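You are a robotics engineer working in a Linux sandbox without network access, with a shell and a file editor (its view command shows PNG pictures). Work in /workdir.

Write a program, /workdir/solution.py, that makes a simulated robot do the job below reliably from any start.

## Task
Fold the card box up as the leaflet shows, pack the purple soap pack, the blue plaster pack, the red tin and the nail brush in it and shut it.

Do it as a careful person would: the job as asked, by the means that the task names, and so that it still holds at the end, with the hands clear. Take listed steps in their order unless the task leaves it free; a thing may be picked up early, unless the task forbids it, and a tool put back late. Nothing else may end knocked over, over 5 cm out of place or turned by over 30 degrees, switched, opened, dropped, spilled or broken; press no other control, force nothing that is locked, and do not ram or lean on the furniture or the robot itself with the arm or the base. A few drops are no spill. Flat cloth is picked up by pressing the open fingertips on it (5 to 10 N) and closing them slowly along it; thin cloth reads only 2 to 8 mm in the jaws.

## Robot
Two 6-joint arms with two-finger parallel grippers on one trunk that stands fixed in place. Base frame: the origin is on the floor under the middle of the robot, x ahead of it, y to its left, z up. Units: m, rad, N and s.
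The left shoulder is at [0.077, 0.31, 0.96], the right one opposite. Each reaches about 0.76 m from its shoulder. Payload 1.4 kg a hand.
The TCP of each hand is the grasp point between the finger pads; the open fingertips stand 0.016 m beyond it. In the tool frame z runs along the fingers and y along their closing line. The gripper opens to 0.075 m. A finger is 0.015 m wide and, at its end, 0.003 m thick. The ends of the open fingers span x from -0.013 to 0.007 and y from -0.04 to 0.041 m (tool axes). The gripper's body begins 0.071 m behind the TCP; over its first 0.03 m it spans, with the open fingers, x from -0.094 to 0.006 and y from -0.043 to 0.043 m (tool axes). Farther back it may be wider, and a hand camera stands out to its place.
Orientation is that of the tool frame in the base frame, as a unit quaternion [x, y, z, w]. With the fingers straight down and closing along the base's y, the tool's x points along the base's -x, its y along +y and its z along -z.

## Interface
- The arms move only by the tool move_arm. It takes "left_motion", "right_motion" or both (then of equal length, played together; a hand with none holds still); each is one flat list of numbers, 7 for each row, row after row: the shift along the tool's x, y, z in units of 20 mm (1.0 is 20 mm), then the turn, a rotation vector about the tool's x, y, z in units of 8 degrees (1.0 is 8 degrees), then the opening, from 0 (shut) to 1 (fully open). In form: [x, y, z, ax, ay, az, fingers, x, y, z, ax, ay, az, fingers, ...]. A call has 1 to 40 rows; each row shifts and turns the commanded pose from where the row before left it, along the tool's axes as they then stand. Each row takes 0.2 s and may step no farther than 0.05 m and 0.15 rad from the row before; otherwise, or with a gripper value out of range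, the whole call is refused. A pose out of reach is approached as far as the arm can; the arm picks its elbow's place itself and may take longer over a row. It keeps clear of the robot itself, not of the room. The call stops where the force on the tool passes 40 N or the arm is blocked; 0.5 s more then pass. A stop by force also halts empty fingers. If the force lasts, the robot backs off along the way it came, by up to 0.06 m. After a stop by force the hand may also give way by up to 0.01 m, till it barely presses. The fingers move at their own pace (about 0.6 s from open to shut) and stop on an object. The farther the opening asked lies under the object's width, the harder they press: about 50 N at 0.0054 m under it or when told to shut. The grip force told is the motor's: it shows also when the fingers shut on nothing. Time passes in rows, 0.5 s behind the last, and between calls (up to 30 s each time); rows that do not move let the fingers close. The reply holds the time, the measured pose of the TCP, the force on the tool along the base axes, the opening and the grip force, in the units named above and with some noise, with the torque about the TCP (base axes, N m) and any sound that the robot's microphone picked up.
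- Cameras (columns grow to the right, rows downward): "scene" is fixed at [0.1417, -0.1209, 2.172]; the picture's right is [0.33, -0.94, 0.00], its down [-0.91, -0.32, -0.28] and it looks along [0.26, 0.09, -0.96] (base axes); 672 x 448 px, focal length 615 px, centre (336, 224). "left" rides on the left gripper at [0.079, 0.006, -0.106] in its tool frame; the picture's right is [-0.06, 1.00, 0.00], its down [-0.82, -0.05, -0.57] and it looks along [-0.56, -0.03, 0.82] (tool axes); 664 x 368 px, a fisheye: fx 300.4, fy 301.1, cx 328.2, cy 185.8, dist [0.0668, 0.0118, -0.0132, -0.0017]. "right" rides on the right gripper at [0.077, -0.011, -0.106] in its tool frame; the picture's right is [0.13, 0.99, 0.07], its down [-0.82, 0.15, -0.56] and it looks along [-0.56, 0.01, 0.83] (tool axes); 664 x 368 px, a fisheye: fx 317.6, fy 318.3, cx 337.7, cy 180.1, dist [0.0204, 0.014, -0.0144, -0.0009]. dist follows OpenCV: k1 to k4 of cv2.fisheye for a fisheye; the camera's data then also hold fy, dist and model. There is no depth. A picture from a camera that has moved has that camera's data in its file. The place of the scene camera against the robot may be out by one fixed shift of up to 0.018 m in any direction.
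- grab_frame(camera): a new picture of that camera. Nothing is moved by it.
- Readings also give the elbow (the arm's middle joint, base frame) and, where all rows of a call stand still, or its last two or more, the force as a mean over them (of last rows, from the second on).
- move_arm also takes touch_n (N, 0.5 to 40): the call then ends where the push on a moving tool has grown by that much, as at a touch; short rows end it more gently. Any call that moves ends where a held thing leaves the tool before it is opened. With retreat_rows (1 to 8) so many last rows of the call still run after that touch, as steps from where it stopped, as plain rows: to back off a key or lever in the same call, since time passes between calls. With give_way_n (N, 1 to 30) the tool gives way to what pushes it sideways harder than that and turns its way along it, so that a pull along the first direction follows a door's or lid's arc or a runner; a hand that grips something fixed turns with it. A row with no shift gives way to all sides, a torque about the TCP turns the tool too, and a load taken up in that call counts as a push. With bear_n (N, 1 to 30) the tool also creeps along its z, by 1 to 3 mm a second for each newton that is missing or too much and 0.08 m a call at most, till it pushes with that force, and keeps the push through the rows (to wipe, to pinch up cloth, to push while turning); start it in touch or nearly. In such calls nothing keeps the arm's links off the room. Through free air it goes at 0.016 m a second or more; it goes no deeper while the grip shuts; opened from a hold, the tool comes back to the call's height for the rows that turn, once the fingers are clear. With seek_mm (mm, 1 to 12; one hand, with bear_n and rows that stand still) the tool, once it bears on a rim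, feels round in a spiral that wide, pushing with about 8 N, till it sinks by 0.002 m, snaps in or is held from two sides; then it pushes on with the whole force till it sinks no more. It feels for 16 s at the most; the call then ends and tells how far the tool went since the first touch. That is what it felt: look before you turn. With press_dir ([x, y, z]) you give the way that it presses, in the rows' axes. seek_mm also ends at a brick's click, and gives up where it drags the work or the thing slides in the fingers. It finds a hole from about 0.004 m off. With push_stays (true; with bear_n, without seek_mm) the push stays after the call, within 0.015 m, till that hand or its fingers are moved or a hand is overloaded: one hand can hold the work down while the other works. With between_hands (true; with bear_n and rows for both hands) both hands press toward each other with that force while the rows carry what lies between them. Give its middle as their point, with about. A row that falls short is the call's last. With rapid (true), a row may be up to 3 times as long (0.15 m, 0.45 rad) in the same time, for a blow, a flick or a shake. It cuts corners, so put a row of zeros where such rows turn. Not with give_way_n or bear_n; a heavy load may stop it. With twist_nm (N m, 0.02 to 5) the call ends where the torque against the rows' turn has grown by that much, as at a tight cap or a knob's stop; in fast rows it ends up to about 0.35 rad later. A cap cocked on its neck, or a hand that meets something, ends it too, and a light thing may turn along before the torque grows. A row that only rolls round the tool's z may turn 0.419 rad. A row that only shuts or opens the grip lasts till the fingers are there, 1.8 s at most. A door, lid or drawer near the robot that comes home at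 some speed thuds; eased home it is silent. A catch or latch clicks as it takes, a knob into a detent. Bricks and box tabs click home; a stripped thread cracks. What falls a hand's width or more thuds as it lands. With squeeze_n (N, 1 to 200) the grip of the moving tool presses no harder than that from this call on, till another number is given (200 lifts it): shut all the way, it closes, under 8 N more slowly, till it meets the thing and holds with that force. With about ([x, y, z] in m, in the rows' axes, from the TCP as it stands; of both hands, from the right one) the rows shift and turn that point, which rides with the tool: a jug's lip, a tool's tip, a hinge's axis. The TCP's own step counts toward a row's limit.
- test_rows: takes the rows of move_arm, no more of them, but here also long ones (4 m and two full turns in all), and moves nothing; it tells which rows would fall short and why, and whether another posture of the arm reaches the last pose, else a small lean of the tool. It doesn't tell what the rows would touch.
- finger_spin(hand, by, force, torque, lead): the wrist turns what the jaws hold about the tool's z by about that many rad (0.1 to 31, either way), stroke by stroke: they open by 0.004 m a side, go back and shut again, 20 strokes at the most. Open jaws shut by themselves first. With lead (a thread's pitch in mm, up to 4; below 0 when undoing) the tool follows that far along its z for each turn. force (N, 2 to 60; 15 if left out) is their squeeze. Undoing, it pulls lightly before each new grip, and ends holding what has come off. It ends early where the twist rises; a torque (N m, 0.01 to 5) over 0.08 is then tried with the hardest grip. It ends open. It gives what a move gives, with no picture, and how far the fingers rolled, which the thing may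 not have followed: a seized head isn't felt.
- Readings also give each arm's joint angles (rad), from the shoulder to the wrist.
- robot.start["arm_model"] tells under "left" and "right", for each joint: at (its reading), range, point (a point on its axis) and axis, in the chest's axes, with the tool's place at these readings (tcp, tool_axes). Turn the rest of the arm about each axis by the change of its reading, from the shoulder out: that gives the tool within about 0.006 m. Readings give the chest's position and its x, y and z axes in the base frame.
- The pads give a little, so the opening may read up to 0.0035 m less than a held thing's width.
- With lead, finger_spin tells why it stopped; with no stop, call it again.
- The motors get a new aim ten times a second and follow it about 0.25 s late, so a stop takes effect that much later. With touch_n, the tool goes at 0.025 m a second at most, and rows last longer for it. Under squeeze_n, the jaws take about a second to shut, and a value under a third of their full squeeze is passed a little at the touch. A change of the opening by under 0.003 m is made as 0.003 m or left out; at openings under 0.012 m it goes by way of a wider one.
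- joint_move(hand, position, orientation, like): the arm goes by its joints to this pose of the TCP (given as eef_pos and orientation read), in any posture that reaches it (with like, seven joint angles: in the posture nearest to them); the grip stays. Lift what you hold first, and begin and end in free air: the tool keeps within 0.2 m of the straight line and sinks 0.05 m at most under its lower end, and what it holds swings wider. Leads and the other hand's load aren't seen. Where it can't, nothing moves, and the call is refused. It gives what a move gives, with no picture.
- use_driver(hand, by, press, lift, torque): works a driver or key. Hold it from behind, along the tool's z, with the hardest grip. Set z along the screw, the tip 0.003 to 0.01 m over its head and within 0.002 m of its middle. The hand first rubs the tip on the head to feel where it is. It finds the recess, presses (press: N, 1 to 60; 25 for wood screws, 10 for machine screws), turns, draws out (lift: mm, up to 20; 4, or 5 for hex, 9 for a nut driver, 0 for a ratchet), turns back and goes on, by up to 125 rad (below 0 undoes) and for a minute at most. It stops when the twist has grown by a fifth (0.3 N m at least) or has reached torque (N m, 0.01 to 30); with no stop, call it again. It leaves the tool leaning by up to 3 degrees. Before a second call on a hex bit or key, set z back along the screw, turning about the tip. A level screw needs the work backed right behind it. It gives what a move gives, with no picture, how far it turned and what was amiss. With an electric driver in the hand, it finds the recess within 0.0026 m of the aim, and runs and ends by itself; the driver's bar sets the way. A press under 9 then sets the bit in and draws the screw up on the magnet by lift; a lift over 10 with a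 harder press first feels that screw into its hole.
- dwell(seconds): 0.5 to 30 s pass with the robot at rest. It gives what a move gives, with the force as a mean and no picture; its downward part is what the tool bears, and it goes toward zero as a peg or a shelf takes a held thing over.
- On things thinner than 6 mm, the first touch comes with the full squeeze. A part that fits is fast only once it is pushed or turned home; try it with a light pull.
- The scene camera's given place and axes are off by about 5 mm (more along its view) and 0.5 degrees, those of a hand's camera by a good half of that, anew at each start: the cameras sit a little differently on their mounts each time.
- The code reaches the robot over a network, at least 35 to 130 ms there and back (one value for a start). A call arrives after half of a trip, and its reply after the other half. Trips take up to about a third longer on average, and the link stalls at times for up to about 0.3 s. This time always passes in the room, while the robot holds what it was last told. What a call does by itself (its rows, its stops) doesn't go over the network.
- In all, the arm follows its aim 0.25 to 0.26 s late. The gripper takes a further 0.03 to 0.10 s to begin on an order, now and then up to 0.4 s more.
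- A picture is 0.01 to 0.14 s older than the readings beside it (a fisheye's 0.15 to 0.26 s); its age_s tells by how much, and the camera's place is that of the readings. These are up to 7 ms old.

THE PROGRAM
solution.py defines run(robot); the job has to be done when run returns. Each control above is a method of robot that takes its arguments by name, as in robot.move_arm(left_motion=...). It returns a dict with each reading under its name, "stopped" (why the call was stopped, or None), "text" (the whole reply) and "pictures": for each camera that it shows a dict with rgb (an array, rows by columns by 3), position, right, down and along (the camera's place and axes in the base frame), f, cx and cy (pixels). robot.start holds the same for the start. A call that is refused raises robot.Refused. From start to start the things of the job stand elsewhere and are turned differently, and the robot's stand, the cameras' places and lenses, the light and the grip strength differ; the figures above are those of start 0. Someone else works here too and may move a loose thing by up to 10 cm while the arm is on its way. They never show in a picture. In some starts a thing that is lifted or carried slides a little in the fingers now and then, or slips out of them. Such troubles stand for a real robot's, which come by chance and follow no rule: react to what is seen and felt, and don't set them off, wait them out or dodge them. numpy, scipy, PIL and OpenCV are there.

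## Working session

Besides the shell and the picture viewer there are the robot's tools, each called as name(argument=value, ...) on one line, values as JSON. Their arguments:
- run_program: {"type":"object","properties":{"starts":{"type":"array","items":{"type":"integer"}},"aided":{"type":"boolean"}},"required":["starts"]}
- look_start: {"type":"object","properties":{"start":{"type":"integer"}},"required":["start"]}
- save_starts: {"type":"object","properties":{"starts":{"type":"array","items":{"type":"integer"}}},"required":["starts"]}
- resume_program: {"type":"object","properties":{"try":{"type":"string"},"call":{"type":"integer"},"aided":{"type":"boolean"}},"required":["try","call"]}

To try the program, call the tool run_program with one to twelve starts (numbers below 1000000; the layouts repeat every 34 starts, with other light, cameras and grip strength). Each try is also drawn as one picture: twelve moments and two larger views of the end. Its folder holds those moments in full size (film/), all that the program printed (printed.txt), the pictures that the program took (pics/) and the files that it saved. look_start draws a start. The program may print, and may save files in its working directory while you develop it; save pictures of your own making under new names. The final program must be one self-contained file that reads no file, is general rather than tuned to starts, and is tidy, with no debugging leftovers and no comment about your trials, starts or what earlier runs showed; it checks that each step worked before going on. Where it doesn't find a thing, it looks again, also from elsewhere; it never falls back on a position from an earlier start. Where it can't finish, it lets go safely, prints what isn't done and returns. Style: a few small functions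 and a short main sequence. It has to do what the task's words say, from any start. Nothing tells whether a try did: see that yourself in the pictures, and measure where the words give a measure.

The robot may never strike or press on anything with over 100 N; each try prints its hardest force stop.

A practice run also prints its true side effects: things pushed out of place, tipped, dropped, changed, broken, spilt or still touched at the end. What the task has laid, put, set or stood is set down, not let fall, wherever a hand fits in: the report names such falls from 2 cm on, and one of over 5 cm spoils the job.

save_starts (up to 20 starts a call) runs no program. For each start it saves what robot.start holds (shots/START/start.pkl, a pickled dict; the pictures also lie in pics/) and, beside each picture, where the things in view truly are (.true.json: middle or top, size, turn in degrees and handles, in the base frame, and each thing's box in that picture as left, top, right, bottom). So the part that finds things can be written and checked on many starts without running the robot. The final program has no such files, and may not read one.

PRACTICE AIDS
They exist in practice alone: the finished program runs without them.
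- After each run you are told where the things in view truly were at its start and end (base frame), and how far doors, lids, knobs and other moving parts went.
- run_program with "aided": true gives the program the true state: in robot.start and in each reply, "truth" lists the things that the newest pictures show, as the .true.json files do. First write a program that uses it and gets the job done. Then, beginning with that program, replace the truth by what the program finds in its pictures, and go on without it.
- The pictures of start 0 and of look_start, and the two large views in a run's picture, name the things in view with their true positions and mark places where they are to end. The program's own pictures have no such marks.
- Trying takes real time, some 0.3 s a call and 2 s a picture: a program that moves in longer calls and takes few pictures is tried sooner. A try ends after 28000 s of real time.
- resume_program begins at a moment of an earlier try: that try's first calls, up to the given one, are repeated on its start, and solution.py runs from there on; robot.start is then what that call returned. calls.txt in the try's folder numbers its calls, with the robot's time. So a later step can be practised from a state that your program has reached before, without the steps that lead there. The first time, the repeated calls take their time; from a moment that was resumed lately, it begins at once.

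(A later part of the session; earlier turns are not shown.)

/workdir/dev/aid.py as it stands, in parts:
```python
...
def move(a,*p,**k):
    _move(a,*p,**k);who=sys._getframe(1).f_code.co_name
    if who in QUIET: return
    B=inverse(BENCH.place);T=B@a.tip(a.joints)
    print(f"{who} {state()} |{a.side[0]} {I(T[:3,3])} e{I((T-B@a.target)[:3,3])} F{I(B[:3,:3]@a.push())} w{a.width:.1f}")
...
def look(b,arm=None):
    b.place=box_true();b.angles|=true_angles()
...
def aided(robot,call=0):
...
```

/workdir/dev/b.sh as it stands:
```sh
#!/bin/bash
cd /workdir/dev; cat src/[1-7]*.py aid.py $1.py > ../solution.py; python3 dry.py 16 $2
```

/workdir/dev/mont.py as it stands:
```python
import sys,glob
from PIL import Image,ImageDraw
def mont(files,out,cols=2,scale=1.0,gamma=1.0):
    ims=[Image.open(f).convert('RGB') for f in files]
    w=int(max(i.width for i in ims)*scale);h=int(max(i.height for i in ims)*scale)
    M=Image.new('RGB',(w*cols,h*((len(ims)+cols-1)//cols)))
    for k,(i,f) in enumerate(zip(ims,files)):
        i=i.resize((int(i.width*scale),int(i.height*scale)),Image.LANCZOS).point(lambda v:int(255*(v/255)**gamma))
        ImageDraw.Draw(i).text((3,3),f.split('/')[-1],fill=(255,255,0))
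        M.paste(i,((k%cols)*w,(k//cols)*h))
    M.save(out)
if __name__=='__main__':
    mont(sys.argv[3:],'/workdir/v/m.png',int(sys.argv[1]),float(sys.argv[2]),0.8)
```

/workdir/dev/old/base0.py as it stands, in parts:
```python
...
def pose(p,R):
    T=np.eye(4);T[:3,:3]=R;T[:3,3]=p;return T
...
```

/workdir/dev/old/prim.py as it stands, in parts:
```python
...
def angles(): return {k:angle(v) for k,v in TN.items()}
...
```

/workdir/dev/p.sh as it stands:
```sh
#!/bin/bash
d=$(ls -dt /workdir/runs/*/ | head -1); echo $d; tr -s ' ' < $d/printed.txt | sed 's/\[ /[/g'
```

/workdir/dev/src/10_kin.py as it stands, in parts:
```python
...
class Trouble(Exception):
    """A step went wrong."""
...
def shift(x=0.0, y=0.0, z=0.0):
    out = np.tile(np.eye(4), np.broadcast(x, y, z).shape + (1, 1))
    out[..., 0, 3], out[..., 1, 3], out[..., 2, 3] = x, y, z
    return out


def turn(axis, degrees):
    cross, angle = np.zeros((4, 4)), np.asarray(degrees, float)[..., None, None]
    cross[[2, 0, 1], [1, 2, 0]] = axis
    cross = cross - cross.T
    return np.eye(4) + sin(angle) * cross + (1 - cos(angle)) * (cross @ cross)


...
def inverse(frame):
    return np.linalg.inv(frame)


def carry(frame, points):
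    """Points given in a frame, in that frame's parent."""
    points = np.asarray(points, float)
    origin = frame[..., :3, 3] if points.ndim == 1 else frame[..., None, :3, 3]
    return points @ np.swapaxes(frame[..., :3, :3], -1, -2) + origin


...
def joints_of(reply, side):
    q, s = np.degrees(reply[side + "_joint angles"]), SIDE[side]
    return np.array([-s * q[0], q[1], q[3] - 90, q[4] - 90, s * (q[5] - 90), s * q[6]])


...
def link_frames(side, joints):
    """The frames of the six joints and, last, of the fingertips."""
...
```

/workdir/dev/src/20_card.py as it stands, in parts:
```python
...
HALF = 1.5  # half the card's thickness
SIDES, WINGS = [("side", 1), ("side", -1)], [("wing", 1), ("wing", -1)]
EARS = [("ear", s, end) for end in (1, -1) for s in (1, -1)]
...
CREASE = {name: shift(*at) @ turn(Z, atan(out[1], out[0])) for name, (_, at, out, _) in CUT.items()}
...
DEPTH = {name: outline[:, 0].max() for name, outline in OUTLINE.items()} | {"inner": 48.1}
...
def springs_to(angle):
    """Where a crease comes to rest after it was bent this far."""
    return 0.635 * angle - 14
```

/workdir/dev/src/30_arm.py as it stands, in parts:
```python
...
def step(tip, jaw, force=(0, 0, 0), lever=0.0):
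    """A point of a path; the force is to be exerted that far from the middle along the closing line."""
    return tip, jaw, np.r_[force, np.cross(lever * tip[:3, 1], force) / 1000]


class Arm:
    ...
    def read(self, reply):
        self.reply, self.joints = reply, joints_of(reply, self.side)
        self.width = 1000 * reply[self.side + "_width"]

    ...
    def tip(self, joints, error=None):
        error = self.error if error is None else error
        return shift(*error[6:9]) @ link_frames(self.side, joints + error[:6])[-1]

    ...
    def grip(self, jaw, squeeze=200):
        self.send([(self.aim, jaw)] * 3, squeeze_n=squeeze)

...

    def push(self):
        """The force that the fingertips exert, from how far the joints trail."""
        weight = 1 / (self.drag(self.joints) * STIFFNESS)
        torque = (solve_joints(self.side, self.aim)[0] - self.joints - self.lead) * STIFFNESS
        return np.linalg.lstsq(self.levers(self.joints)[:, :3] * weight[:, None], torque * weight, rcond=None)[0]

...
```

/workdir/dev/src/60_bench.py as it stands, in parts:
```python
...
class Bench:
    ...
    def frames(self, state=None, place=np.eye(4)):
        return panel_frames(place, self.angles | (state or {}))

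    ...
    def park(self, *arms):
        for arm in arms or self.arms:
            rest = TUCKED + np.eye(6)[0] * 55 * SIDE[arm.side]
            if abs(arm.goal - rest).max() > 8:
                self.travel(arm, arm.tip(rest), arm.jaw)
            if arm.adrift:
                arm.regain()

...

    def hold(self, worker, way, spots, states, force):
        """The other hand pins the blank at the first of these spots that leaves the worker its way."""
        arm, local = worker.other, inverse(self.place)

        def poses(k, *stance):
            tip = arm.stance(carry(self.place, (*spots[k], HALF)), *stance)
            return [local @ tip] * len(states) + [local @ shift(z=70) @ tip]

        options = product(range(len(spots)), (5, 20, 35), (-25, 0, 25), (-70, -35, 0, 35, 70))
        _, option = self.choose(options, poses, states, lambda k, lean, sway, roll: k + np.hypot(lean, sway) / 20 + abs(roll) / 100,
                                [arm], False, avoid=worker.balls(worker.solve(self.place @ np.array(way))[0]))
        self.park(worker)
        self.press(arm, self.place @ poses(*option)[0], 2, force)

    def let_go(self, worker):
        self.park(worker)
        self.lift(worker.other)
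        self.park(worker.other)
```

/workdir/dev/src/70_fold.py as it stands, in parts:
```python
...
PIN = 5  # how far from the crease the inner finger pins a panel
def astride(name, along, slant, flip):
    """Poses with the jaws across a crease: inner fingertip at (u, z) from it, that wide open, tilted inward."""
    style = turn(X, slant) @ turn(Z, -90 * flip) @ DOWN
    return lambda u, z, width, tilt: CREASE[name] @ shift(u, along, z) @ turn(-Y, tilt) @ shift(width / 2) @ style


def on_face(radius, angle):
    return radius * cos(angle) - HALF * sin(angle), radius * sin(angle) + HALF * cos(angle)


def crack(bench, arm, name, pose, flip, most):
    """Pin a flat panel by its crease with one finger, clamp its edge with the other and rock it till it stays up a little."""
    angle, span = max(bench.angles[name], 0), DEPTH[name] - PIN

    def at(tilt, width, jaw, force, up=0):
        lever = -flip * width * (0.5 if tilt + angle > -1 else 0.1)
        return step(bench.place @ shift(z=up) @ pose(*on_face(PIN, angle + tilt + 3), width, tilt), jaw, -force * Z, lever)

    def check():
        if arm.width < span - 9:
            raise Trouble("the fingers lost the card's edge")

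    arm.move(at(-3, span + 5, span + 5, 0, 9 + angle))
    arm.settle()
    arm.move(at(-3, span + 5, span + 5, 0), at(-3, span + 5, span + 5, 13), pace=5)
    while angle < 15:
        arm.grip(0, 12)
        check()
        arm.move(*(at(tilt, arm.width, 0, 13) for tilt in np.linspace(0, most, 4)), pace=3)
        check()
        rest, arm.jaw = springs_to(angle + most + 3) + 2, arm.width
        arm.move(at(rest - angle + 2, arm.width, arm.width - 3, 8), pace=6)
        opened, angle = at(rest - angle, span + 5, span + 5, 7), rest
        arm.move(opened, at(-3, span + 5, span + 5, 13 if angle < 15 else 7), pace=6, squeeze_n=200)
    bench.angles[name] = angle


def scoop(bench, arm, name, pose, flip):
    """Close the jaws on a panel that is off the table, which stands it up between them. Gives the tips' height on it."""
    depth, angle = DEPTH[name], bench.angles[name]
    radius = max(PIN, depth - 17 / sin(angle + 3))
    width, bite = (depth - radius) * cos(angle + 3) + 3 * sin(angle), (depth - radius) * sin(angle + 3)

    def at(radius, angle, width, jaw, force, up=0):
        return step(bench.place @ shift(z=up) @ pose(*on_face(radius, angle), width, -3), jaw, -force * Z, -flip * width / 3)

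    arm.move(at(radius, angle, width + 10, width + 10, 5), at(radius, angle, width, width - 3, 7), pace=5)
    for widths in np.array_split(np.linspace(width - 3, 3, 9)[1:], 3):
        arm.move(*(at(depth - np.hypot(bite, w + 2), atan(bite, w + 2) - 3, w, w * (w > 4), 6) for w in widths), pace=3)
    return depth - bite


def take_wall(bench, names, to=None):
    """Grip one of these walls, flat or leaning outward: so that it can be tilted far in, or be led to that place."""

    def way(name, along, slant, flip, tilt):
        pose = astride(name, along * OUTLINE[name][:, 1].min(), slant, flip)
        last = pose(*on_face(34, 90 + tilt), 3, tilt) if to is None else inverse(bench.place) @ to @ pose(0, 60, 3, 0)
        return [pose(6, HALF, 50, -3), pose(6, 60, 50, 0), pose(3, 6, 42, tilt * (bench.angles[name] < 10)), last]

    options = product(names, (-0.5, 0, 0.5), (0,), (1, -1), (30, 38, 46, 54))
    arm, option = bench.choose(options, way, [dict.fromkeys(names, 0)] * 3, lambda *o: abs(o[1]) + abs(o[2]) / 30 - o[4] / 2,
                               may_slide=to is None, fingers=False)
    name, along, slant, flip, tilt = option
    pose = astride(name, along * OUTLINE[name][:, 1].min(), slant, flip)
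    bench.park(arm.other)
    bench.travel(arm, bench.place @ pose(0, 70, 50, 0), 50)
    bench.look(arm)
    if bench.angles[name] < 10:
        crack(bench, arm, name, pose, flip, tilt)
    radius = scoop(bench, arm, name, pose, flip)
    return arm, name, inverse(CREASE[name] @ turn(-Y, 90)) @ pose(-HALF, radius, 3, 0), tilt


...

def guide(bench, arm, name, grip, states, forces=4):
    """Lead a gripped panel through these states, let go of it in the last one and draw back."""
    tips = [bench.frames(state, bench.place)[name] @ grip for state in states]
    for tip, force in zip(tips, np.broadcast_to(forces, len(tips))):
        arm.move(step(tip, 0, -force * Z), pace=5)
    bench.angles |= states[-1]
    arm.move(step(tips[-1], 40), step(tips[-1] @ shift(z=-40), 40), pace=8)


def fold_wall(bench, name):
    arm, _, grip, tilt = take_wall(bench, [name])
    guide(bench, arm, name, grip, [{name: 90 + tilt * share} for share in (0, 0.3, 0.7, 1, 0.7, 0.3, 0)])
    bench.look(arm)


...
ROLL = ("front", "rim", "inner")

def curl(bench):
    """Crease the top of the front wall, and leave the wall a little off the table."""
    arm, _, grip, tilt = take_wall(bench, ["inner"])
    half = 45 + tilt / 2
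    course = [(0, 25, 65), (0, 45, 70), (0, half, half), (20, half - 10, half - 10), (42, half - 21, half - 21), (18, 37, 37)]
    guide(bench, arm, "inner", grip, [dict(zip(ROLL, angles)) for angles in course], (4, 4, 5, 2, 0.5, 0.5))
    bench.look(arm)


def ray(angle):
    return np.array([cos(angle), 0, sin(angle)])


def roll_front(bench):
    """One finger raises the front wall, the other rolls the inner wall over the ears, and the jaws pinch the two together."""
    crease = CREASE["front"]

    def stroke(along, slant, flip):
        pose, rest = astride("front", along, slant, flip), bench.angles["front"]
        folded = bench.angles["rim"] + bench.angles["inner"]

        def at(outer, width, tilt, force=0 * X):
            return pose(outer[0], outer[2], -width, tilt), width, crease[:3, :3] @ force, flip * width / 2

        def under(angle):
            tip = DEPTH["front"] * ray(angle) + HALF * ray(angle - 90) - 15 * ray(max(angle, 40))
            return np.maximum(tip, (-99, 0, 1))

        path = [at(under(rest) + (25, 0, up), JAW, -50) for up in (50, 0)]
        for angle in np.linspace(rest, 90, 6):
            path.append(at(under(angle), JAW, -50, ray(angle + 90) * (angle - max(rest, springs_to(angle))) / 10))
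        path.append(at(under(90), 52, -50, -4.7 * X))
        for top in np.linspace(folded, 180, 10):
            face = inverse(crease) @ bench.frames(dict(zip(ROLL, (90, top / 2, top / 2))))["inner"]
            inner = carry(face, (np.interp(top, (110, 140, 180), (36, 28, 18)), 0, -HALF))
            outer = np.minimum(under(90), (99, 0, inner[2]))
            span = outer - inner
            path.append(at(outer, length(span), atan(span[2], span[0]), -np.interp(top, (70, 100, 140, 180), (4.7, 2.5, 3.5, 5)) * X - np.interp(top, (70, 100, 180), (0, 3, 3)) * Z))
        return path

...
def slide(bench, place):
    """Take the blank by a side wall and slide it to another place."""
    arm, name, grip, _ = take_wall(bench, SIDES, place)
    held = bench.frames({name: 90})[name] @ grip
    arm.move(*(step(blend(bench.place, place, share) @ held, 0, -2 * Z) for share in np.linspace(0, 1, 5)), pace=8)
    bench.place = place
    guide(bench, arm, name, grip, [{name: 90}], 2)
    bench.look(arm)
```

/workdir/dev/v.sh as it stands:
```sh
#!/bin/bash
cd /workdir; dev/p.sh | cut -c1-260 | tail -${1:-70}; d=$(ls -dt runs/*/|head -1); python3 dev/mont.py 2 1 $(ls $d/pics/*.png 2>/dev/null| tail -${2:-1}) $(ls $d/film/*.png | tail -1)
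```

resume_program(try="039_start16", call=117, aided=true)

```text
start 16: the program ran to its end; ended at 377 s after 7 calls; force stops 0; side effects: cw kit inner is still touched; picture: runs/040_start16/film.png
truly, at the start (base frame, m): card box middle [0.412, -0.129, 0.742], turned 1.0 degrees; purple soap pack middle [0.484, 0.269, 0.752], turned 66.0 degrees; card box inside top [0.412, -0.127, 0.744], turned 1.0 degrees; blue plaster pack middle [0.373, -0.433, 0.75], turned -16.0 degrees; red tin middle [0.596, 0.329, 0.75], turned -70.0 degrees; nail brush middle [0.553, -0.408, 0.752], turned 9.0 degrees; card box lid flap middle [0.408, 0.178, 0.742], turned to 0.0 degrees (shut 90.0, open 0.0); card box inner wall middle [0.414, -0.294, 0.742], turned to -0.0 degrees (shut 90.0, open 0.0); card box left front ear middle [0.291, -0.238, 0.742], turned to -0.0 degrees (shut 90.0, open 0.0); card box wall top middle [0.414, -0.265, 0.742], turned to -0.0 degrees (shut 90.0, open 0.0); card box left lid wing middle [0.297, 0.082, 0.742], turned to 0.0 degrees (shut 90.0, open 0.0); card box front wall middle [0.413, -0.236, 0.742], turned to -0.0 degrees (shut 90.0, open 0.0); card box lid middle [0.409, 0.08, 0.742], turned to 0.0 degrees (shut 90.0, open 0.0)
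truly, at the end (base frame, m): card box middle [0.445, -0.076, 0.743], turned -12.0 degrees; purple soap pack middle [0.49, 0.288, 0.752], turned 78.0 degrees; card box inside top [0.446, -0.075, 0.744], turned -12.0 degrees; blue plaster pack middle [0.373, -0.433, 0.75], turned -16.0 degrees; red tin middle [0.596, 0.329, 0.75], turned -70.0 degrees; nail brush middle [0.553, -0.408, 0.752], turned 9.0 degrees; card box inner wall middle [0.412, -0.237, 0.742], turned to 0.1 degrees (shut 90.0, open 0.0); card box wall top middle [0.418, -0.21, 0.743], turned to -0.1 degrees (shut 90.0, open 0.0); card box front wall middle [0.424, -0.181, 0.743], turned to -0.0 degrees (shut 90.0, open 0.0); card box left front ear middle [0.345, -0.138, 0.78], turned to 85.6 degrees (shut 90.0, open 0.0); card box right front ear middle [0.509, -0.177, 0.778], turned to 75.4 degrees (shut 90.0, open 0.0); card box left side middle [0.337, -0.054, 0.764], turned to 57.4 degrees (shut 90.0, open 0.0); card box right side middle [0.551, -0.098, 0.766], turned to 63.9 degrees (shut 90.0, open 0.0); card box left back ear middle [0.377, 0.022, 0.779], turned to 81.1 degrees (shut 90.0, open 0.0); card box back wall middle [0.467, 0.029, 0.743], turned to 0.0 degrees (shut 90.0, open 0.0); card box right back ear middle [0.544, -0.009, 0.777], turned to 73.9 degrees (shut 90.0, open 0.0)
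truly, parts that move: card box lid flap turns from 90 (shut) to 0 (open) degrees: 0 at the start, 0 to 0 on the way, 0 at the end; card box inner wall turns from 90 (shut) to 0 (open) degrees: -0 at the start, -0.1 to 0.5 on the way, 0.1 at the end; card box left front ear turns from 90 (shut) to 0 (open) degrees: -0 at the start, -0 to 164.8 on the way, 85.6 at the end; card box wall top turns from 90 (shut) to 0 (open) degrees: -0 at the start, -0.1 to 0.2 on the way, -0.1 at the end; card box left lid wing turns from 90 (shut) to 0 (open) degrees: 0 at the start, 0 to 0.1 on the way, 0.1 at the end; card box front wall turns from 90 (shut) to 0 (open) degrees: -0 at the start, -1 to 0.3 on the way, -0 at the end; card box lid turns from 90 (shut) to 0 (open) degrees: 0 at the start, -0.1 to 0.6 on the way, 0 at the end; card box right front ear turns from 90 (shut) to 0 (open) degrees: -1.1 at the start, -1.1 to 147.1 on the way, 75.4 at the end
```

```bash
cd /workdir; dev/v.sh 60 2
```

```text
/workdir/runs/040_start16/
CHOSE take_wall right ('inner', 0.5, 0, -1, 38)
crack #121 box=445,-78/-12 rs=64 rbe=74 rfe=76 ls=57 lbe=81 lfe=86 |r -49,-168,9 e-2,0,-1 F0,0,1 w47.4
crack #123 |r -46,-169,2 e1,-1,2 F0,0,-13 w47.1
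 File "solution.py", line 769, in run
 File "solution.py", line 778, in main
 File "solution.py", line 642, in curl
 File "solution.py", line 535, in take_wall
 File "solution.py", line 493, in crack
 File "solution.py", line 486, in check
<run_path>.Trouble: the fingers lost the card's edge
END #124 box=445,-76/-12 rs=64 rbe=74 rfe=75 ls=57 lbe=81 lfe=86
 
```

```bash
cd /workdir; python3 - <<'E'
import pickle,numpy as np
L=pickle.load(open('runs/040_start16/log.pkl','rb'))
exec(open('dev/src/10_kin.py').read()+open('dev/src/20_card.py').read())
np.set_printoptions(suppress=True,precision=1)
e=np.array([0.64,0.1,0.86,-3.48,-2.13,1.67,-8.97,2.07,5.29])
for l in L[3:]:
    r=l['r'];t=[t for t in r['truth'] if t['name']=='card box'][0]
    B=shift(*1000*np.array(t['centre'][:2]),742.5)@turn(Z,-11.6)
    T=inverse(B)@shift(*e[6:])@link_frames('right',joints_of(r,'right')+e[:6])[-1]
    print(l['name'],r['right_width'],r['right_grasp_force'],r['right_wrist_force'],T[:3,3],'tool x,y dz deg',np.degrees(T[2,:2]),t['centre'])
E
sed -n 1,12p runs/031_start16/printed.txt | cut -c1-150; grep crack runs/030_start16/printed.txt | cut -c1-150| head
```

```text
move_arm 0.0505 0.1 [0.3, -0.1, 0.5] [ -49.3 -165.1   69.8] tool x,y dz deg [0.1 0.1] [0.445, -0.078, 0.743]
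move_arm 0.0474 0.1 [0.3, 1.6, 0.9] [ -48.6 -167.9    8.8] tool x,y dz deg [0.2 2.9] [0.445, -0.078, 0.743]
move_arm 0.0474 0.1 [-1.0, 0.6, -1.1] [ -47.8 -167.4    9.1] tool x,y dz deg [0.1 2.9] [0.445, -0.078, 0.743]
move_arm 0.0471 0.1 [0.4, 1.2, 17.1] [ -46.3 -169.     1.9] tool x,y dz deg [-0.3  2.6] [0.445, -0.078, 0.743]
move_arm 0.0 4.0 [-0.4, -1.8, 17.2] [ -46.6 -183.6    0.5] tool x,y dz deg [-0.3 -0.4] [0.445, -0.076, 0.743]
CHOSE flatten right (-25, -40, 40, 0)
CHOSE hold left (0, 35, 25, -70)
flatten #35 box=414,-76/-11 rs=74 rbe=-1 rfe=-1 |r 135,-26,30 e-4,-1,-5 F1,0,0 w0.0
flatten #36 rs=100 |r 104,-28,35 e-2,-3,-3 F-1,0,0 w0.0
flatten #37 rs=123 |r 84,-29,28 e-2,-4,-5 F-2,1,2 w0.0
flatten #38 rs=136 rbe=-3 rfe=-3 |r 76,-29,23 e4,-4,0 F-5,1,0 w0.0
flatten #39 rs=140 rbe=-11 rfe=-11 |r 74,-28,20 e10,-3,8 F-2,1,-6 w0.0
flatten #40 rs=79 rbe=-1 rfe=-1 |r 93,-25,85 e-3,0,-2 F1,0,-2 w0.0
== #41 box=414,-76/-11 rs=79 rbe=-1 rfe=-1
CHOSE take_wall right (('side', -1), 0, 0, 1, 30)
   >> left hand out of reach, approached as far as the arm can: row 2 (row 2: the arm would meet the other arm; short by 0.004 m and 0.017 rad)
in
crack #10  |r 125,-51,5 e-2,-1,-4 F0,0,2 w49.9
crack #15  |r 127,-53,-3 e-1,-3,-4 F0,0,-12 w49.9
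crack #16 rs=1 |r 125,-51,-2 e0,-1,-3 F0,0,-12 w44.0
crack #17 box=405,-83/-9 rs=57 |r 107,-54,20 e-5,-4,-4 F2,1,-15 w43.7
crack #18 box=406,-83/-9 rs=16 |r 124,-53,7 e1,-3,-2 F0,0,-6 w40.3
crack #19 box=405,-82/-9 rs=15 |r 129,-52,3 e2,-2,-2 F0,0,-4 w51.2
```

```bash
cd /workdir/dev
python3 - <<'E'
s=open('src/70_fold.py').read()
a=s.index('def crack');b=s.index('def scoop')
s=s[:a]+'''def meet_edge(bench, arm, name, pose, flip, u, z, width, tilt):
    """Slide the outer fingertip in along the table, a little past (u, z), where it meets the panel's edge and nudges the blank."""
    out = (bench.place @ CREASE[name])[:3, 0]

    def at(back, up, force):
        return step(bench.place @ pose(u + back, z + up, -width, tilt), width, force, flip * width / 2)

    arm.move(at(14, 14, 0 * Z))
    arm.move(at(14, 0, 0 * Z), at(13, 0, -2.5 * Z), at(9, 0, -2.5 * Z - out), at(-5, 0, -2.5 * Z - out), pace=5)
    gone = (carry(arm.tip(arm.joints), flip * width / 2 * Y) - carry(bench.place @ CREASE[name], u * X)) @ out
    bench.place = shift(*gone * out) @ bench.place


def crack(bench, arm, name, pose, flip, most):
    """Pin a flat panel by its crease with one finger, clamp its edge with the other and rock it, so that it stays up a little."""
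    span = DEPTH[name] - PIN

    def at(tilt, width, jaw, force):
        lever = -flip * width * (0.5 if tilt > -1 else 0.1)
        return step(bench.place @ pose(*on_face(PIN, tilt + 3), width, tilt), jaw, -force * Z, lever)

    def check():
        if arm.width < span - 9:
            raise Trouble("the fingers lost the card's edge")

    meet_edge(bench, arm, name, pose, flip, DEPTH[name], -HALF, span + 2, -8)
    arm.move(at(-3, span, span + 2, 13), pace=2)
    arm.grip(0, 12)
    check()
    arm.move(*(at(tilt, arm.width, 0, 13) for tilt in np.linspace(0, most, 4)), pace=3)
    check()
    rest, arm.jaw = springs_to(most + 3) + 2, arm.width
    arm.move(at(rest + 2, arm.width, arm.width - 3, 8), pace=6)
    arm.move(at(rest, span + 5, span + 5, 7), at(-3, span + 5, span + 5, 7), pace=6, squeeze_n=200)
    bench.angles[name] = rest


'''+s[b:]
s=s.replace("options = product(names, (-0.5, 0, 0.5),","options = product(names, (-0.2, 0, 0.2) if 'inner' in names else (-0.5, 0, 0.5),")
open('src/70_fold.py','w').write(s)
E
python3 - <<'E'
exec(open('/workdir/dev/src/10_kin.py').read()+open('/workdir/dev/src/20_card.py').read()+open('/workdir/dev/src/70_fold.py').read())
for flip in (1,-1): print(carry(astride(('side',1),0,0,flip)(50,0,-40,0),flip*20*Y))
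E
./b.sh e1 v
```

```text
[1.46600000e+02 2.22044605e-15 0.00000000e+00]
[ 1.46600000e+02 -2.22044605e-15  0.00000000e+00]
CHOSE take_wall right ('inner', 0.2, 0, -1, 54)
CHOSE roll_front right (15, 20, -1)
CHOSE hold left (1, 5, 0, 0)
dry ok 1
```

resume_program(try="039_start16", call=117, aided=true)

```text
start 16: the program ran to its end; ended at 386 s after 8 calls; force stops 0; side effects: cw kit inner is still touched; cw kit right front ear is still touched; picture: runs/041_start16/film.png
truly, at the start (base frame, m): card box middle [0.412, -0.129, 0.742], turned 1.0 degrees; purple soap pack middle [0.484, 0.269, 0.752], turned 66.0 degrees; card box inside top [0.412, -0.127, 0.744], turned 1.0 degrees; blue plaster pack middle [0.373, -0.433, 0.75], turned -16.0 degrees; red tin middle [0.596, 0.329, 0.75], turned -70.0 degrees; nail brush middle [0.553, -0.408, 0.752], turned 9.0 degrees; card box lid flap middle [0.408, 0.178, 0.742], turned to 0.0 degrees (shut 90.0, open 0.0); card box inner wall middle [0.414, -0.294, 0.742], turned to -0.0 degrees (shut 90.0, open 0.0); card box left front ear middle [0.291, -0.238, 0.742], turned to -0.0 degrees (shut 90.0, open 0.0); card box wall top middle [0.414, -0.265, 0.742], turned to -0.0 degrees (shut 90.0, open 0.0); card box left lid wing middle [0.297, 0.082, 0.742], turned to 0.0 degrees (shut 90.0, open 0.0); card box front wall middle [0.413, -0.236, 0.742], turned to -0.0 degrees (shut 90.0, open 0.0); card box lid middle [0.409, 0.08, 0.742], turned to 0.0 degrees (shut 90.0, open 0.0)
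truly, at the end (base frame, m): card box middle [0.45, -0.083, 0.743], turned -12.0 degrees; purple soap pack middle [0.49, 0.287, 0.752], turned 78.0 degrees; card box inside top [0.45, -0.081, 0.744], turned -12.0 degrees; blue plaster pack middle [0.373, -0.433, 0.75], turned -16.0 degrees; red tin middle [0.596, 0.329, 0.75], turned -70.0 degrees; nail brush middle [0.553, -0.408, 0.752], turned 9.0 degrees; card box wall top middle [0.421, -0.216, 0.742], turned to -0.0 degrees (shut 90.0, open 0.0); card box inner wall middle [0.415, -0.244, 0.742], turned to 0.0 degrees (shut 90.0, open 0.0); card box front wall middle [0.427, -0.188, 0.743], turned to 0.0 degrees (shut 90.0, open 0.0); card box left front ear middle [0.349, -0.144, 0.78], turned to 85.4 degrees (shut 90.0, open 0.0); card box left side middle [0.342, -0.06, 0.764], turned to 57.4 degrees (shut 90.0, open 0.0); card box right side middle [0.555, -0.105, 0.766], turned to 65.3 degrees (shut 90.0, open 0.0); card box left back ear middle [0.382, 0.016, 0.779], turned to 81.0 degrees (shut 90.0, open 0.0); card box right back ear middle [0.548, -0.015, 0.777], turned to 73.9 degrees (shut 90.0, open 0.0); card box back wall middle [0.472, 0.022, 0.743], turned to -0.0 degrees (shut 90.0, open 0.0); card box lid middle [0.493, 0.122, 0.743], turned to 0.0 degrees (shut 90.0, open 0.0)
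truly, parts that move: card box lid flap turns from 90 (shut) to 0 (open) degrees: 0 at the start, 0 to 0 on the way, 0 at the end; card box inner wall turns from 90 (shut) to 0 (open) degrees: -0 at the start, -0 to 0.2 on the way, 0 at the end; card box left front ear turns from 90 (shut) to 0 (open) degrees: -0 at the start, -0 to 85.7 on the way, 85.4 at the end; card box wall top turns from 90 (shut) to 0 (open) degrees: -0 at the start, -0.1 to 0.1 on the way, -0 at the end; card box left lid wing turns from 90 (shut) to 0 (open) degrees: 0 at the start, 0 to 0 on the way, 0 at the end; card box front wall turns from 90 (shut) to 0 (open) degrees: -0 at the start, -0.1 to 0.3 on the way, 0 at the end; card box lid turns from 90 (shut) to 0 (open) degrees: 0 at the start, 0 to 0 on the way, 0 at the end; card box right front ear turns from 90 (shut) to 0 (open) degrees: 75.5 at the start, 75.4 to 82.7 on the way, 82.7 at the end
```

```bash
cd /workdir; dev/v.sh 60 2
```

```text
/workdir/runs/041_start16/
CHOSE take_wall right ('inner', 0.2, 0, -1, 38)
meet_edge #121 box=445,-78/-12 rs=64 rbe=74 rfe=76 ls=57 lbe=81 lfe=86 |r -21,-179,15 e-2,0,-1 F0,0,1 w44.3
meet_edge #122 |r -21,-174,0 e-2,-14,-1 F0,4,-4 w44.6
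crack #123 |r -21,-168,-2 e-2,-2,-2 F0,0,-13 w44.3
crack #125 box=450,-83/-12 rs=65 rfe=83 lfe=85 |r -16,-148,2 e3,7,-13 F0,0,-8 w0.0
 File "solution.py", line 779, in run
 File "solution.py", line 788, in main
 File "solution.py", line 652, in curl
 File "solution.py", line 545, in take_wall
 File "solution.py", line 506, in crack
 File "solution.py", line 499, in check
<run_path>.Trouble: the fingers lost the card's edge
END #125 box=450,-83/-12 rs=65 rbe=74 rfe=83 ls=57 lbe=81 lfe=85
 
```

```bash
cd /workdir; cat > dev/lg.py <<'E'
import pickle,sys,glob,os
d=max(glob.glob('/workdir/runs/*/'),key=os.path.getmtime)
L=pickle.load(open(d+'log.pkl','rb'))
exec(open('/workdir/dev/src/10_kin.py').read()+open('/workdir/dev/src/20_card.py').read())
np.set_printoptions(suppress=True,precision=1)
h=sys.argv[1]
e=np.array(dict(right=[0.64,0.1,0.86,-3.48,-2.13,1.67,-8.97,2.07,5.29],left=[0.8,0.35,1.09,0.39,-0.18,1.23,5.57,-0.74,4.74])[h])
for l in L[int(sys.argv[2]):int(sys.argv[3])]:
    if l['name']!='move_arm': continue
    r=l['r'];t=[t for t in r['truth'] if t['name']=='card box'][0]
    B=shift(*1000*np.array(t['centre'][:2]),742.5)@turn(Z,t['yaw'])
    T=inverse(B)@shift(*e[6:])@link_frames(h,joints_of(r,h)+e[:6])[-1]
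    print(len(l['kw'].get(h+'_motion',[]))//7,r[h+'_width'],r[h+'_grasp_force'],r[h+'_wrist_force'],T[:3,3],'dz',np.degrees(T[2,:2]),t['centre'])
E
python3 dev/lg.py right 4 20; ls runs/041_start16/film; python3 dev/mont.py 2 1 $(ls runs/041_start16/film/*.png | tail -4)
```

```text
4 0.0443 0.1 [0.0, 1.5, 1.0] [ -19.2 -179.2   14.9] dz [0.2 7.7] [0.445, -0.078, 0.743]
9 0.0446 1.2 [-3.3, -3.4, 3.4] [ -19.7 -173.7    0.3] dz [0.5 5.3] [0.445, -0.078, 0.743]
9 0.0443 0.1 [-3.2, 0.4, 14.1] [ -19.8 -176.3   -1.7] dz [0.5 2.5] [0.445, -0.078, 0.743]
3 0.0347 10.9 [-0.9, -0.7, 14.3] [ -19.  -171.4   -1.2] dz [0.4 3.2] [0.445, -0.08, 0.743]
18 0.0 0.0 [-5.3, -1.5, 11.3] [ -20.3 -153.3    2. ] dz [ -1.8 -33.6] [0.45, -0.083, 0.743]
00_358s.png
01_358s.png
02_358s.png
03_382s.png
04_382s.png
05_382s.png
06_382s.png
07_382s.png
08_382s.png
09_386s.png
10_386s.png
11_386s.png
```

View /workdir/v/m.png

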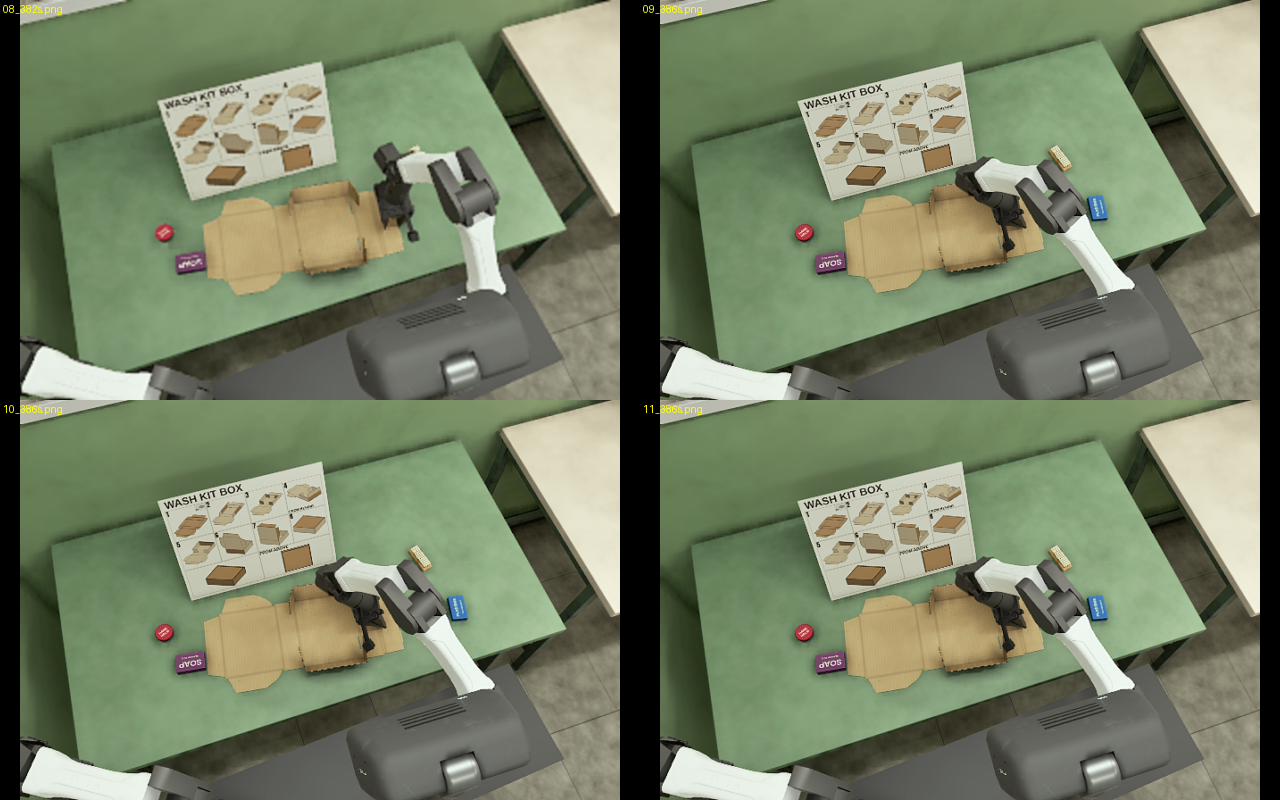

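```bash
cd /workdir/dev
python3 - <<'E'
s=open('src/70_fold.py').read()
s=s.replace("""    arm.move(at(14, 0, 0 * Z), at(13, 0, -2.5 * Z), at(9, 0, -2.5 * Z - out), at(-5, 0, -2.5 * Z - out), pace=5)
""","""    arm.move(at(14, 0, 0 * Z), at(14, 0, -3.5 * Z), pace=5)
    bench.place = shift(z=(arm.tip(arm.joints) - arm.target)[2, 3]) @ bench.place
    arm.move(at(12, 0, -0.7 * Z), at(-6, 0, -0.7 * (Z + out)), pace=5)
    arm.insist(-out)
""")
open('src/70_fold.py','w').write(s)
s=open('src/30_arm.py').read()
s=s.replace("""    def push(self):""",'''    def insist(self, direction, within=2):
        """Push harder in this direction till the fingertips get there."""
        for _ in range(8):
            lack = (self.target - self.tip(self.joints))[:3, 3] @ direction
            if lack < within:
                return
            self.move((self.target, self.jaw, self.load + np.r_[direction * min(0.2 * lack + 0.3, 1.5), 0, 0, 0]))

    def push(self):''')
open('src/30_arm.py','w').write(s)
E
./b.sh e1
```

```text
dry ok 1
```

resume_program(try="039_start16", call=117, aided=true)

```text
start 16: the program ran to its end; ended at 406 s after 21 calls; force stops 0; side effects: cw kit inner is still touched; picture: runs/042_start16/film.png
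truly, at the start (base frame, m): card box middle [0.412, -0.129, 0.742], turned 1.0 degrees; purple soap pack middle [0.484, 0.269, 0.752], turned 66.0 degrees; card box inside top [0.412, -0.127, 0.744], turned 1.0 degrees; blue plaster pack middle [0.373, -0.433, 0.75], turned -16.0 degrees; red tin middle [0.596, 0.329, 0.75], turned -70.0 degrees; nail brush middle [0.553, -0.408, 0.752], turned 9.0 degrees; card box lid flap middle [0.408, 0.178, 0.742], turned to 0.0 degrees (shut 90.0, open 0.0); card box inner wall middle [0.414, -0.294, 0.742], turned to -0.0 degrees (shut 90.0, open 0.0); card box left front ear middle [0.291, -0.238, 0.742], turned to -0.0 degrees (shut 90.0, open 0.0); card box wall top middle [0.414, -0.265, 0.742], turned to -0.0 degrees (shut 90.0, open 0.0); card box left lid wing middle [0.297, 0.082, 0.742], turned to 0.0 degrees (shut 90.0, open 0.0); card box front wall middle [0.413, -0.236, 0.742], turned to -0.0 degrees (shut 90.0, open 0.0); card box lid middle [0.409, 0.08, 0.742], turned to 0.0 degrees (shut 90.0, open 0.0)
truly, at the end (base frame, m): card box middle [0.456, -0.06, 0.743], turned -13.0 degrees; purple soap pack middle [0.498, 0.326, 0.752], turned 79.0 degrees; card box inside top [0.456, -0.059, 0.744], turned -13.0 degrees; blue plaster pack middle [0.373, -0.433, 0.75], turned -16.0 degrees; red tin middle [0.596, 0.329, 0.75], turned -70.0 degrees; nail brush middle [0.553, -0.408, 0.752], turned 9.0 degrees; card box inner wall middle [0.428, -0.183, 0.77], turned to 104.9 degrees (shut 90.0, open 0.0); card box front wall middle [0.433, -0.165, 0.745], turned to 4.5 degrees (shut 90.0, open 0.0); card box wall top middle [0.426, -0.193, 0.748], turned to 11.6 degrees (shut 90.0, open 0.0); card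 box left front ear middle [0.355, -0.12, 0.78], turned to 85.0 degrees (shut 90.0, open 0.0); card box left side middle [0.348, -0.036, 0.764], turned to 57.4 degrees (shut 90.0, open 0.0); card box right side middle [0.561, -0.084, 0.766], turned to 65.3 degrees (shut 90.0, open 0.0); card box left back ear middle [0.39, 0.039, 0.779], turned to 80.6 degrees (shut 90.0, open 0.0); card box right back ear middle [0.555, 0.006, 0.777], turned to 73.5 degrees (shut 90.0, open 0.0); card box back wall middle [0.48, 0.044, 0.743], turned to -0.0 degrees (shut 90.0, open 0.0); card box lid middle [0.502, 0.144, 0.743], turned to -0.0 degrees (shut 90.0, open 0.0)
truly, parts that move: card box lid flap turns from 90 (shut) to 0 (open) degrees: 0 at the start, 0 to 0 on the way, 0 at the end; card box inner wall turns from 90 (shut) to 0 (open) degrees: -0 at the start, -0 to 104.9 on the way, 104.9 at the end; card box left front ear turns from 90 (shut) to 0 (open) degrees: -0 at the start, -0 to 85.7 on the way, 85 at the end; card box wall top turns from 90 (shut) to 0 (open) degrees: -0 at the start, -2.1 to 12.8 on the way, 11.6 at the end; card box left lid wing turns from 90 (shut) to 0 (open) degrees: 0 at the start, 0 to 0 on the way, 0 at the end; card box front wall turns from 90 (shut) to 0 (open) degrees: -0 at the start, -0.5 to 4.5 on the way, 4.5 at the end; card box lid turns from 90 (shut) to 0 (open) degrees: 0 at the start, 0 to 0.1 on the way, -0 at the end; card box right front ear turns from 90 (shut) to 0 (open) degrees: 75.5 at the start, 74.9 to 96.5 on the way, 74.9 at the end
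```

```bash
cd /workdir; dev/v.sh 60 2
```

```text
/workdir/runs/042_start16/
CHOSE take_wall right ('inner', 0.2, 0, -1, 38)
meet_edge #121 box=445,-78/-12 rs=64 rbe=74 rfe=76 ls=57 lbe=81 lfe=86 |r -19,-179,15 e0,0,-1 F0,0,1 w44.3
meet_edge #122 |r -21,-180,1 e-2,-1,-1 F1,0,-1 w44.3
meet_edge #123 |r -21,-167,1 e-3,-8,-1 F0,2,-1 w44.6
insist #124 box=446,-76/-12 |r -21,-163,2 e-3,-4,0 F0,3,-1 w44.6
insist #125 box=448,-69/-12 rfe=75 |r -21,-156,2 e-2,3,0 F1,3,0 w44.6
crack #126 box=448,-68/-12 |r -20,-167,-1 e-2,-1,-1 F0,0,-12 w44.3
crack #128 box=452,-67/-12 wt=8 iw=31 rs=65 rfe=96 |r -17,-156,18 e2,3,0 F1,1,-10 w41.5
crack #129 wt=1 iw=18 rfe=76 |r -17,-164,10 e2,0,1 F0,-1,-9 w41.5
crack #130 box=452,-65/-12 wt=-2 iw=7 rfe=75 lfe=85 |r -17,-167,0 e2,1,0 F0,0,-6 w48.4
scoop #131 box=451,-66/-12 iw=8 |r -19,-164,0 e0,1,-1 F0,-1,-7 w40.3
scoop #132 box=451,-63/-12 wt=0 iw=11 |r -17,-170,4 e1,-1,-4 F0,0,-5 w27.0
scoop #133 box=451,-62/-12 wt=2 iw=19 |r -18,-170,13 e1,-2,-7 F-1,0,-3 w15.2
scoop #134 box=452,-57/-12 wt=10 iw=30 |r -19,-160,27 e0,-6,-5 F-1,1,-6 w7.4
guide #135 box=456,-45/-12 fw=1 wt=13 iw=35 |r -18,-143,34 e1,-4,-4 F-1,1,-4 w6.2
guide #136 box=458,-39/-11 fw=0 wt=11 iw=62 |r -15,-122,43 e4,0,6 F0,1,-3 w6.2
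guide #137 wt=8 iw=78 |r -15,-112,44 e4,2,10 F0,0,-6 w6.2
guide #138 box=456,-60/-13 fw=4 wt=12 iw=105 |r -15,-105,47 e3,5,-5 F1,1,1 w2.2
 File "solution.py", line 790, in run
 File "solution.py", line 799, in main
 File "solution.py", line 666, in curl
 File "solution.py", line 568, in guide
 File "solution.py", line 763, in move
 File "solution.py", line 305, in move
 File "solution.py", line 259, in aim_for
<run_path>.Trouble: out of the right hand's reach
END #138 box=456,-60/-13 fw=4 wt=12 iw=105 rs=65 rbe=74 rfe=75 ls=57 lbe=81 lfe=85
 
```

```bash
cd /workdir; python3 - <<'E'
import pickle,glob
for d in sorted(glob.glob('runs/0[0-3]*/log.pkl')):
    L=pickle.load(open(d,'rb'));o=[]
    for l in L:
        T={t['name'][9:]:t.get('now') for t in l['r'].get('truth',[])}
        v=tuple(round(T.get(k,0) or 0) for k in('front wall','wall top','inner wall','left side','right side','left front ear','right front ear'))
        if max(v[:3])>3 and (not o or o[-1]!=v): o.append(v)
    if o: print(d,*[','.join(map(str,v)) for v in o],sep=' | ')
E
```

```text
runs/006_start16/log.pkl | 4,3,2,0,0,0,0 | 6,4,4,0,0,0,0 | 6,5,5,0,0,0,0 | 7,6,6,0,0,0,0 | 5,3,2,0,0,0,0 | 6,5,4,0,0,0,0 | 9,7,6,0,0,0,0 | 10,8,8,0,0,0,0
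runs/025_start16/log.pkl | 2,4,5,102,0,0,-3 | 0,7,40,0,0,10,125 | 0,0,20,0,0,10,73 | 0,0,14,0,0,10,73 | 0,0,14,0,0,10,0 | 0,0,14,63,70,10,73 | 28,14,41,42,70,35,73 | 79,11,38,33,70,90,85 | 97,10,35,36,70,111,111 | 107,8,28,38,66,120,148 | 110,10,33,40,62,126,152 | 116,14,37,42,55,136,157 | 116,13,37,42,55,136,157 | 117,13,37,42,54,136,157 | 120,14,38,42,50,145,160 | 124,13,36,41,45,150,160 | 88,2,21,49,60,92,93 | 70,2,20,49,60,85,93 | 70,2,20,49,60,85,0
```

```bash
cd /workdir/dev
python3 - <<'E'
s=open('src/70_fold.py').read()
a=s.index('def guide');b=s.index('def fold_wall')
s=s[:a]+'''def lead(bench, arm, name, grip, states, force=-4 * Z):
    """Lead a gripped panel through these states, with this force on it."""
    for state in states:
        arm.move(step(bench.frames(state, bench.place)[name] @ grip, 0, bench.place[:3, :3] @ force), pace=5)
    bench.angles |= states[-1]


def release(arm):
    arm.move(step(arm.target, 30), step(arm.target @ shift(z=-40), 30), pace=8)


'''+s[b:]
s=s.replace("""    guide(bench, arm, name, grip, [{name: 90 + tilt * share} for share in (0, 0.3, 0.7, 1, 0.7, 0.3, 0)])""","""    lead(bench, arm, name, grip, [{name: 90 + tilt * share} for share in (0, 0.3, 0.7, 1, 0.7, 0.3, 0)])
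    release(arm)""")
s=s.replace("""    guide(bench, arm, name, grip, [{name: 90}], 2)""","""    release(arm)""")
a=s.index('def curl');b=s.index('def ray')
s=s[:a]+'''def curl(bench):
    """Crease the top of the front wall, and leave the wall a little off the table."""
    arm, _, grip, tilt = take_wall(bench, ["inner"])

    def go(force, *course):
        lead(bench, arm, "inner", grip, [dict(zip(ROLL, angles)) for angles in course], force)

    go(-2 * Z, (0, 5, 70))
    bench.hold(arm, [bench.frames(dict(zip(ROLL, angles)))["inner"] @ grip for angles in ((0, 5, 70), (60, 0, 40))],
               [(0, -30), (0, -10)], [{}], -12 * Z, False)
    go(2.5 * Z, (15, 0, 65), (30, 0, 55))
    go(2.5 * Z + 1.7 * Y, (45, 0, 48), (60, 0, 40))
    go(0 * Z, (28, 0, 52))
    release(arm)
    bench.let_go(arm)
    bench.look(arm)


'''+s[b:]
s=s.replace("ray(angle + 90) * (angle - max(rest, springs_to(angle))) / 10","ray(angle + 90) * min(3.7, (angle - rest) / 8)")
s=s.replace("52, -50, -4.7 * X","52, -50, -3.7 * X").replace("(4.7, 2.5, 3.5, 5)","(3.7, 1.5, 2.5, 3.7)")
open('src/70_fold.py','w').write(s)
s=open('src/60_bench.py').read()
s=s.replace("states, force):\n        \"\"\"The other","states, force, idle=True):\n        \"\"\"The other").replace("        self.park(worker)\n        self.press","        if idle:\n            self.park(worker)\n        self.press")
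open('src/60_bench.py','w').write(s)
E
cat > e1.py <<'E'
DRY={SIDES[0]:64,SIDES[1]:57,'inner':55}|dict(zip(EARS,(74,81,76,86)))
def main(robot):
    b=aided(robot,138)
    release(b.arms[1]);b.look()
    curl(b);b.park();print('==',state(True))
    roll_front(b);print('==',state(True))
E
./b.sh e1 v
```

```text
CHOSE take_wall right ('inner', 0, 0, -1, 54)
CHOSE hold left (0, 35, 0, 70)
DRY FAIL 0,0,1 w0.0
release #157  |r 4,-145,107 e4,0,10 F0,1,-5 w30.0
== #160 box=412,-129/1 rs=64 rbe=74 rfe=76 ls=57 lbe=81
  File "<string>", line 803, in run
  File "<string>", line 814, in main
  File "<string>", line 717, in roll_front
  File "<string>", line 783, in choose
  File "<string>", line 398, in choose
  File "<string>", line 415, in nearest_place
Trouble: no place on the table suits
END #160 box=412,-129/1 rs=64 rbe=74 rfe=76 ls=57 lbe=81
```

resume_program(try="042_start16", call=138, aided=true)

```text
start 16: the program ran to its end; ended at 407 s after 2 calls; force stops 0; side effects: cw kit inner is still touched; picture: runs/043_start16/film.png
truly, at the start (base frame, m): card box middle [0.412, -0.129, 0.742], turned 1.0 degrees; purple soap pack middle [0.484, 0.269, 0.752], turned 66.0 degrees; card box inside top [0.412, -0.127, 0.744], turned 1.0 degrees; blue plaster pack middle [0.373, -0.433, 0.75], turned -16.0 degrees; red tin middle [0.596, 0.329, 0.75], turned -70.0 degrees; nail brush middle [0.553, -0.408, 0.752], turned 9.0 degrees; card box lid flap middle [0.408, 0.178, 0.742], turned to 0.0 degrees (shut 90.0, open 0.0); card box inner wall middle [0.414, -0.294, 0.742], turned to -0.0 degrees (shut 90.0, open 0.0); card box left front ear middle [0.291, -0.238, 0.742], turned to -0.0 degrees (shut 90.0, open 0.0); card box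 wall top middle [0.414, -0.265, 0.742], turned to -0.0 degrees (shut 90.0, open 0.0); card box left lid wing middle [0.297, 0.082, 0.742], turned to 0.0 degrees (shut 90.0, open 0.0); card box front wall middle [0.413, -0.236, 0.742], turned to -0.0 degrees (shut 90.0, open 0.0); card box lid middle [0.409, 0.08, 0.742], turned to 0.0 degrees (shut 90.0, open 0.0)
truly, at the end (base frame, m): card box middle [0.456, -0.06, 0.743], turned -13.0 degrees; purple soap pack middle [0.498, 0.326, 0.752], turned 79.0 degrees; card box inside top [0.457, -0.059, 0.744], turned -13.0 degrees; blue plaster pack middle [0.373, -0.433, 0.75], turned -16.0 degrees; red tin middle [0.596, 0.329, 0.75], turned -70.0 degrees; nail brush middle [0.553, -0.408, 0.752], turned 9.0 degrees; card box inner wall middle [0.429, -0.183, 0.77], turned to 105.5 degrees (shut 90.0, open 0.0); card box front wall middle [0.433, -0.165, 0.745], turned to 4.5 degrees (shut 90.0, open 0.0); card box wall top middle [0.426, -0.193, 0.748], turned to 11.2 degrees (shut 90.0, open 0.0); card box left front ear middle [0.355, -0.12, 0.78], turned to 85.0 degrees (shut 90.0, open 0.0); card box left side middle [0.348, -0.036, 0.764], turned to 57.4 degrees (shut 90.0, open 0.0); card box right side middle [0.561, -0.084, 0.766], turned to 65.3 degrees (shut 90.0, open 0.0); card box left back ear middle [0.39, 0.039, 0.779], turned to 80.6 degrees (shut 90.0, open 0.0); card box right back ear middle [0.555, 0.006, 0.777], turned to 73.5 degrees (shut 90.0, open 0.0); card box back wall middle [0.48, 0.044, 0.743], turned to -0.0 degrees (shut 90.0, open 0.0); card box lid middle [0.502, 0.144, 0.743], turned to -0.0 degrees (shut 90.0, open 0.0)
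truly, parts that move: card box lid flap turns from 90 (shut) to 0 (open) degrees: 0 at the start, 0 to 0 on the way, 0 at the end; card box inner wall turns from 90 (shut) to 0 (open) degrees: -0 at the start, -0 to 105.5 on the way, 105.5 at the end; card box left front ear turns from 90 (shut) to 0 (open) degrees: -0 at the start, -0 to 85.7 on the way, 85 at the end; card box wall top turns from 90 (shut) to 0 (open) degrees: -0 at the start, -2.1 to 12.8 on the way, 11.2 at the end; card box left lid wing turns from 90 (shut) to 0 (open) degrees: 0 at the start, 0 to 0 on the way, 0 at the end; card box front wall turns from 90 (shut) to 0 (open) degrees: -0 at the start, -0.5 to 4.5 on the way, 4.5 at the end; card box lid turns from 90 (shut) to 0 (open) degrees: 0 at the start, 0 to 0.1 on the way, -0 at the end; card box right front ear turns from 90 (shut) to 0 (open) degrees: 75.5 at the start, 74.9 to 96.5 on the way, 74.9 at the end
```

```bash
cd /workdir; dev/v.sh 60 2
```

```text
/workdir/runs/043_start16/
 File "solution.py", line 803, in run
 File "solution.py", line 811, in main
 File "solution.py", line 797, in aided
 File "solution.py", line 280, in regain
 File "solution.py", line 752, in f
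Refused: it found no way there; nothing moved
END #139 box=456,-60/-13 fw=4 wt=11 iw=105 rs=65 rbe=74 rfe=75 ls=57 lbe=81 lfe=85
 
```

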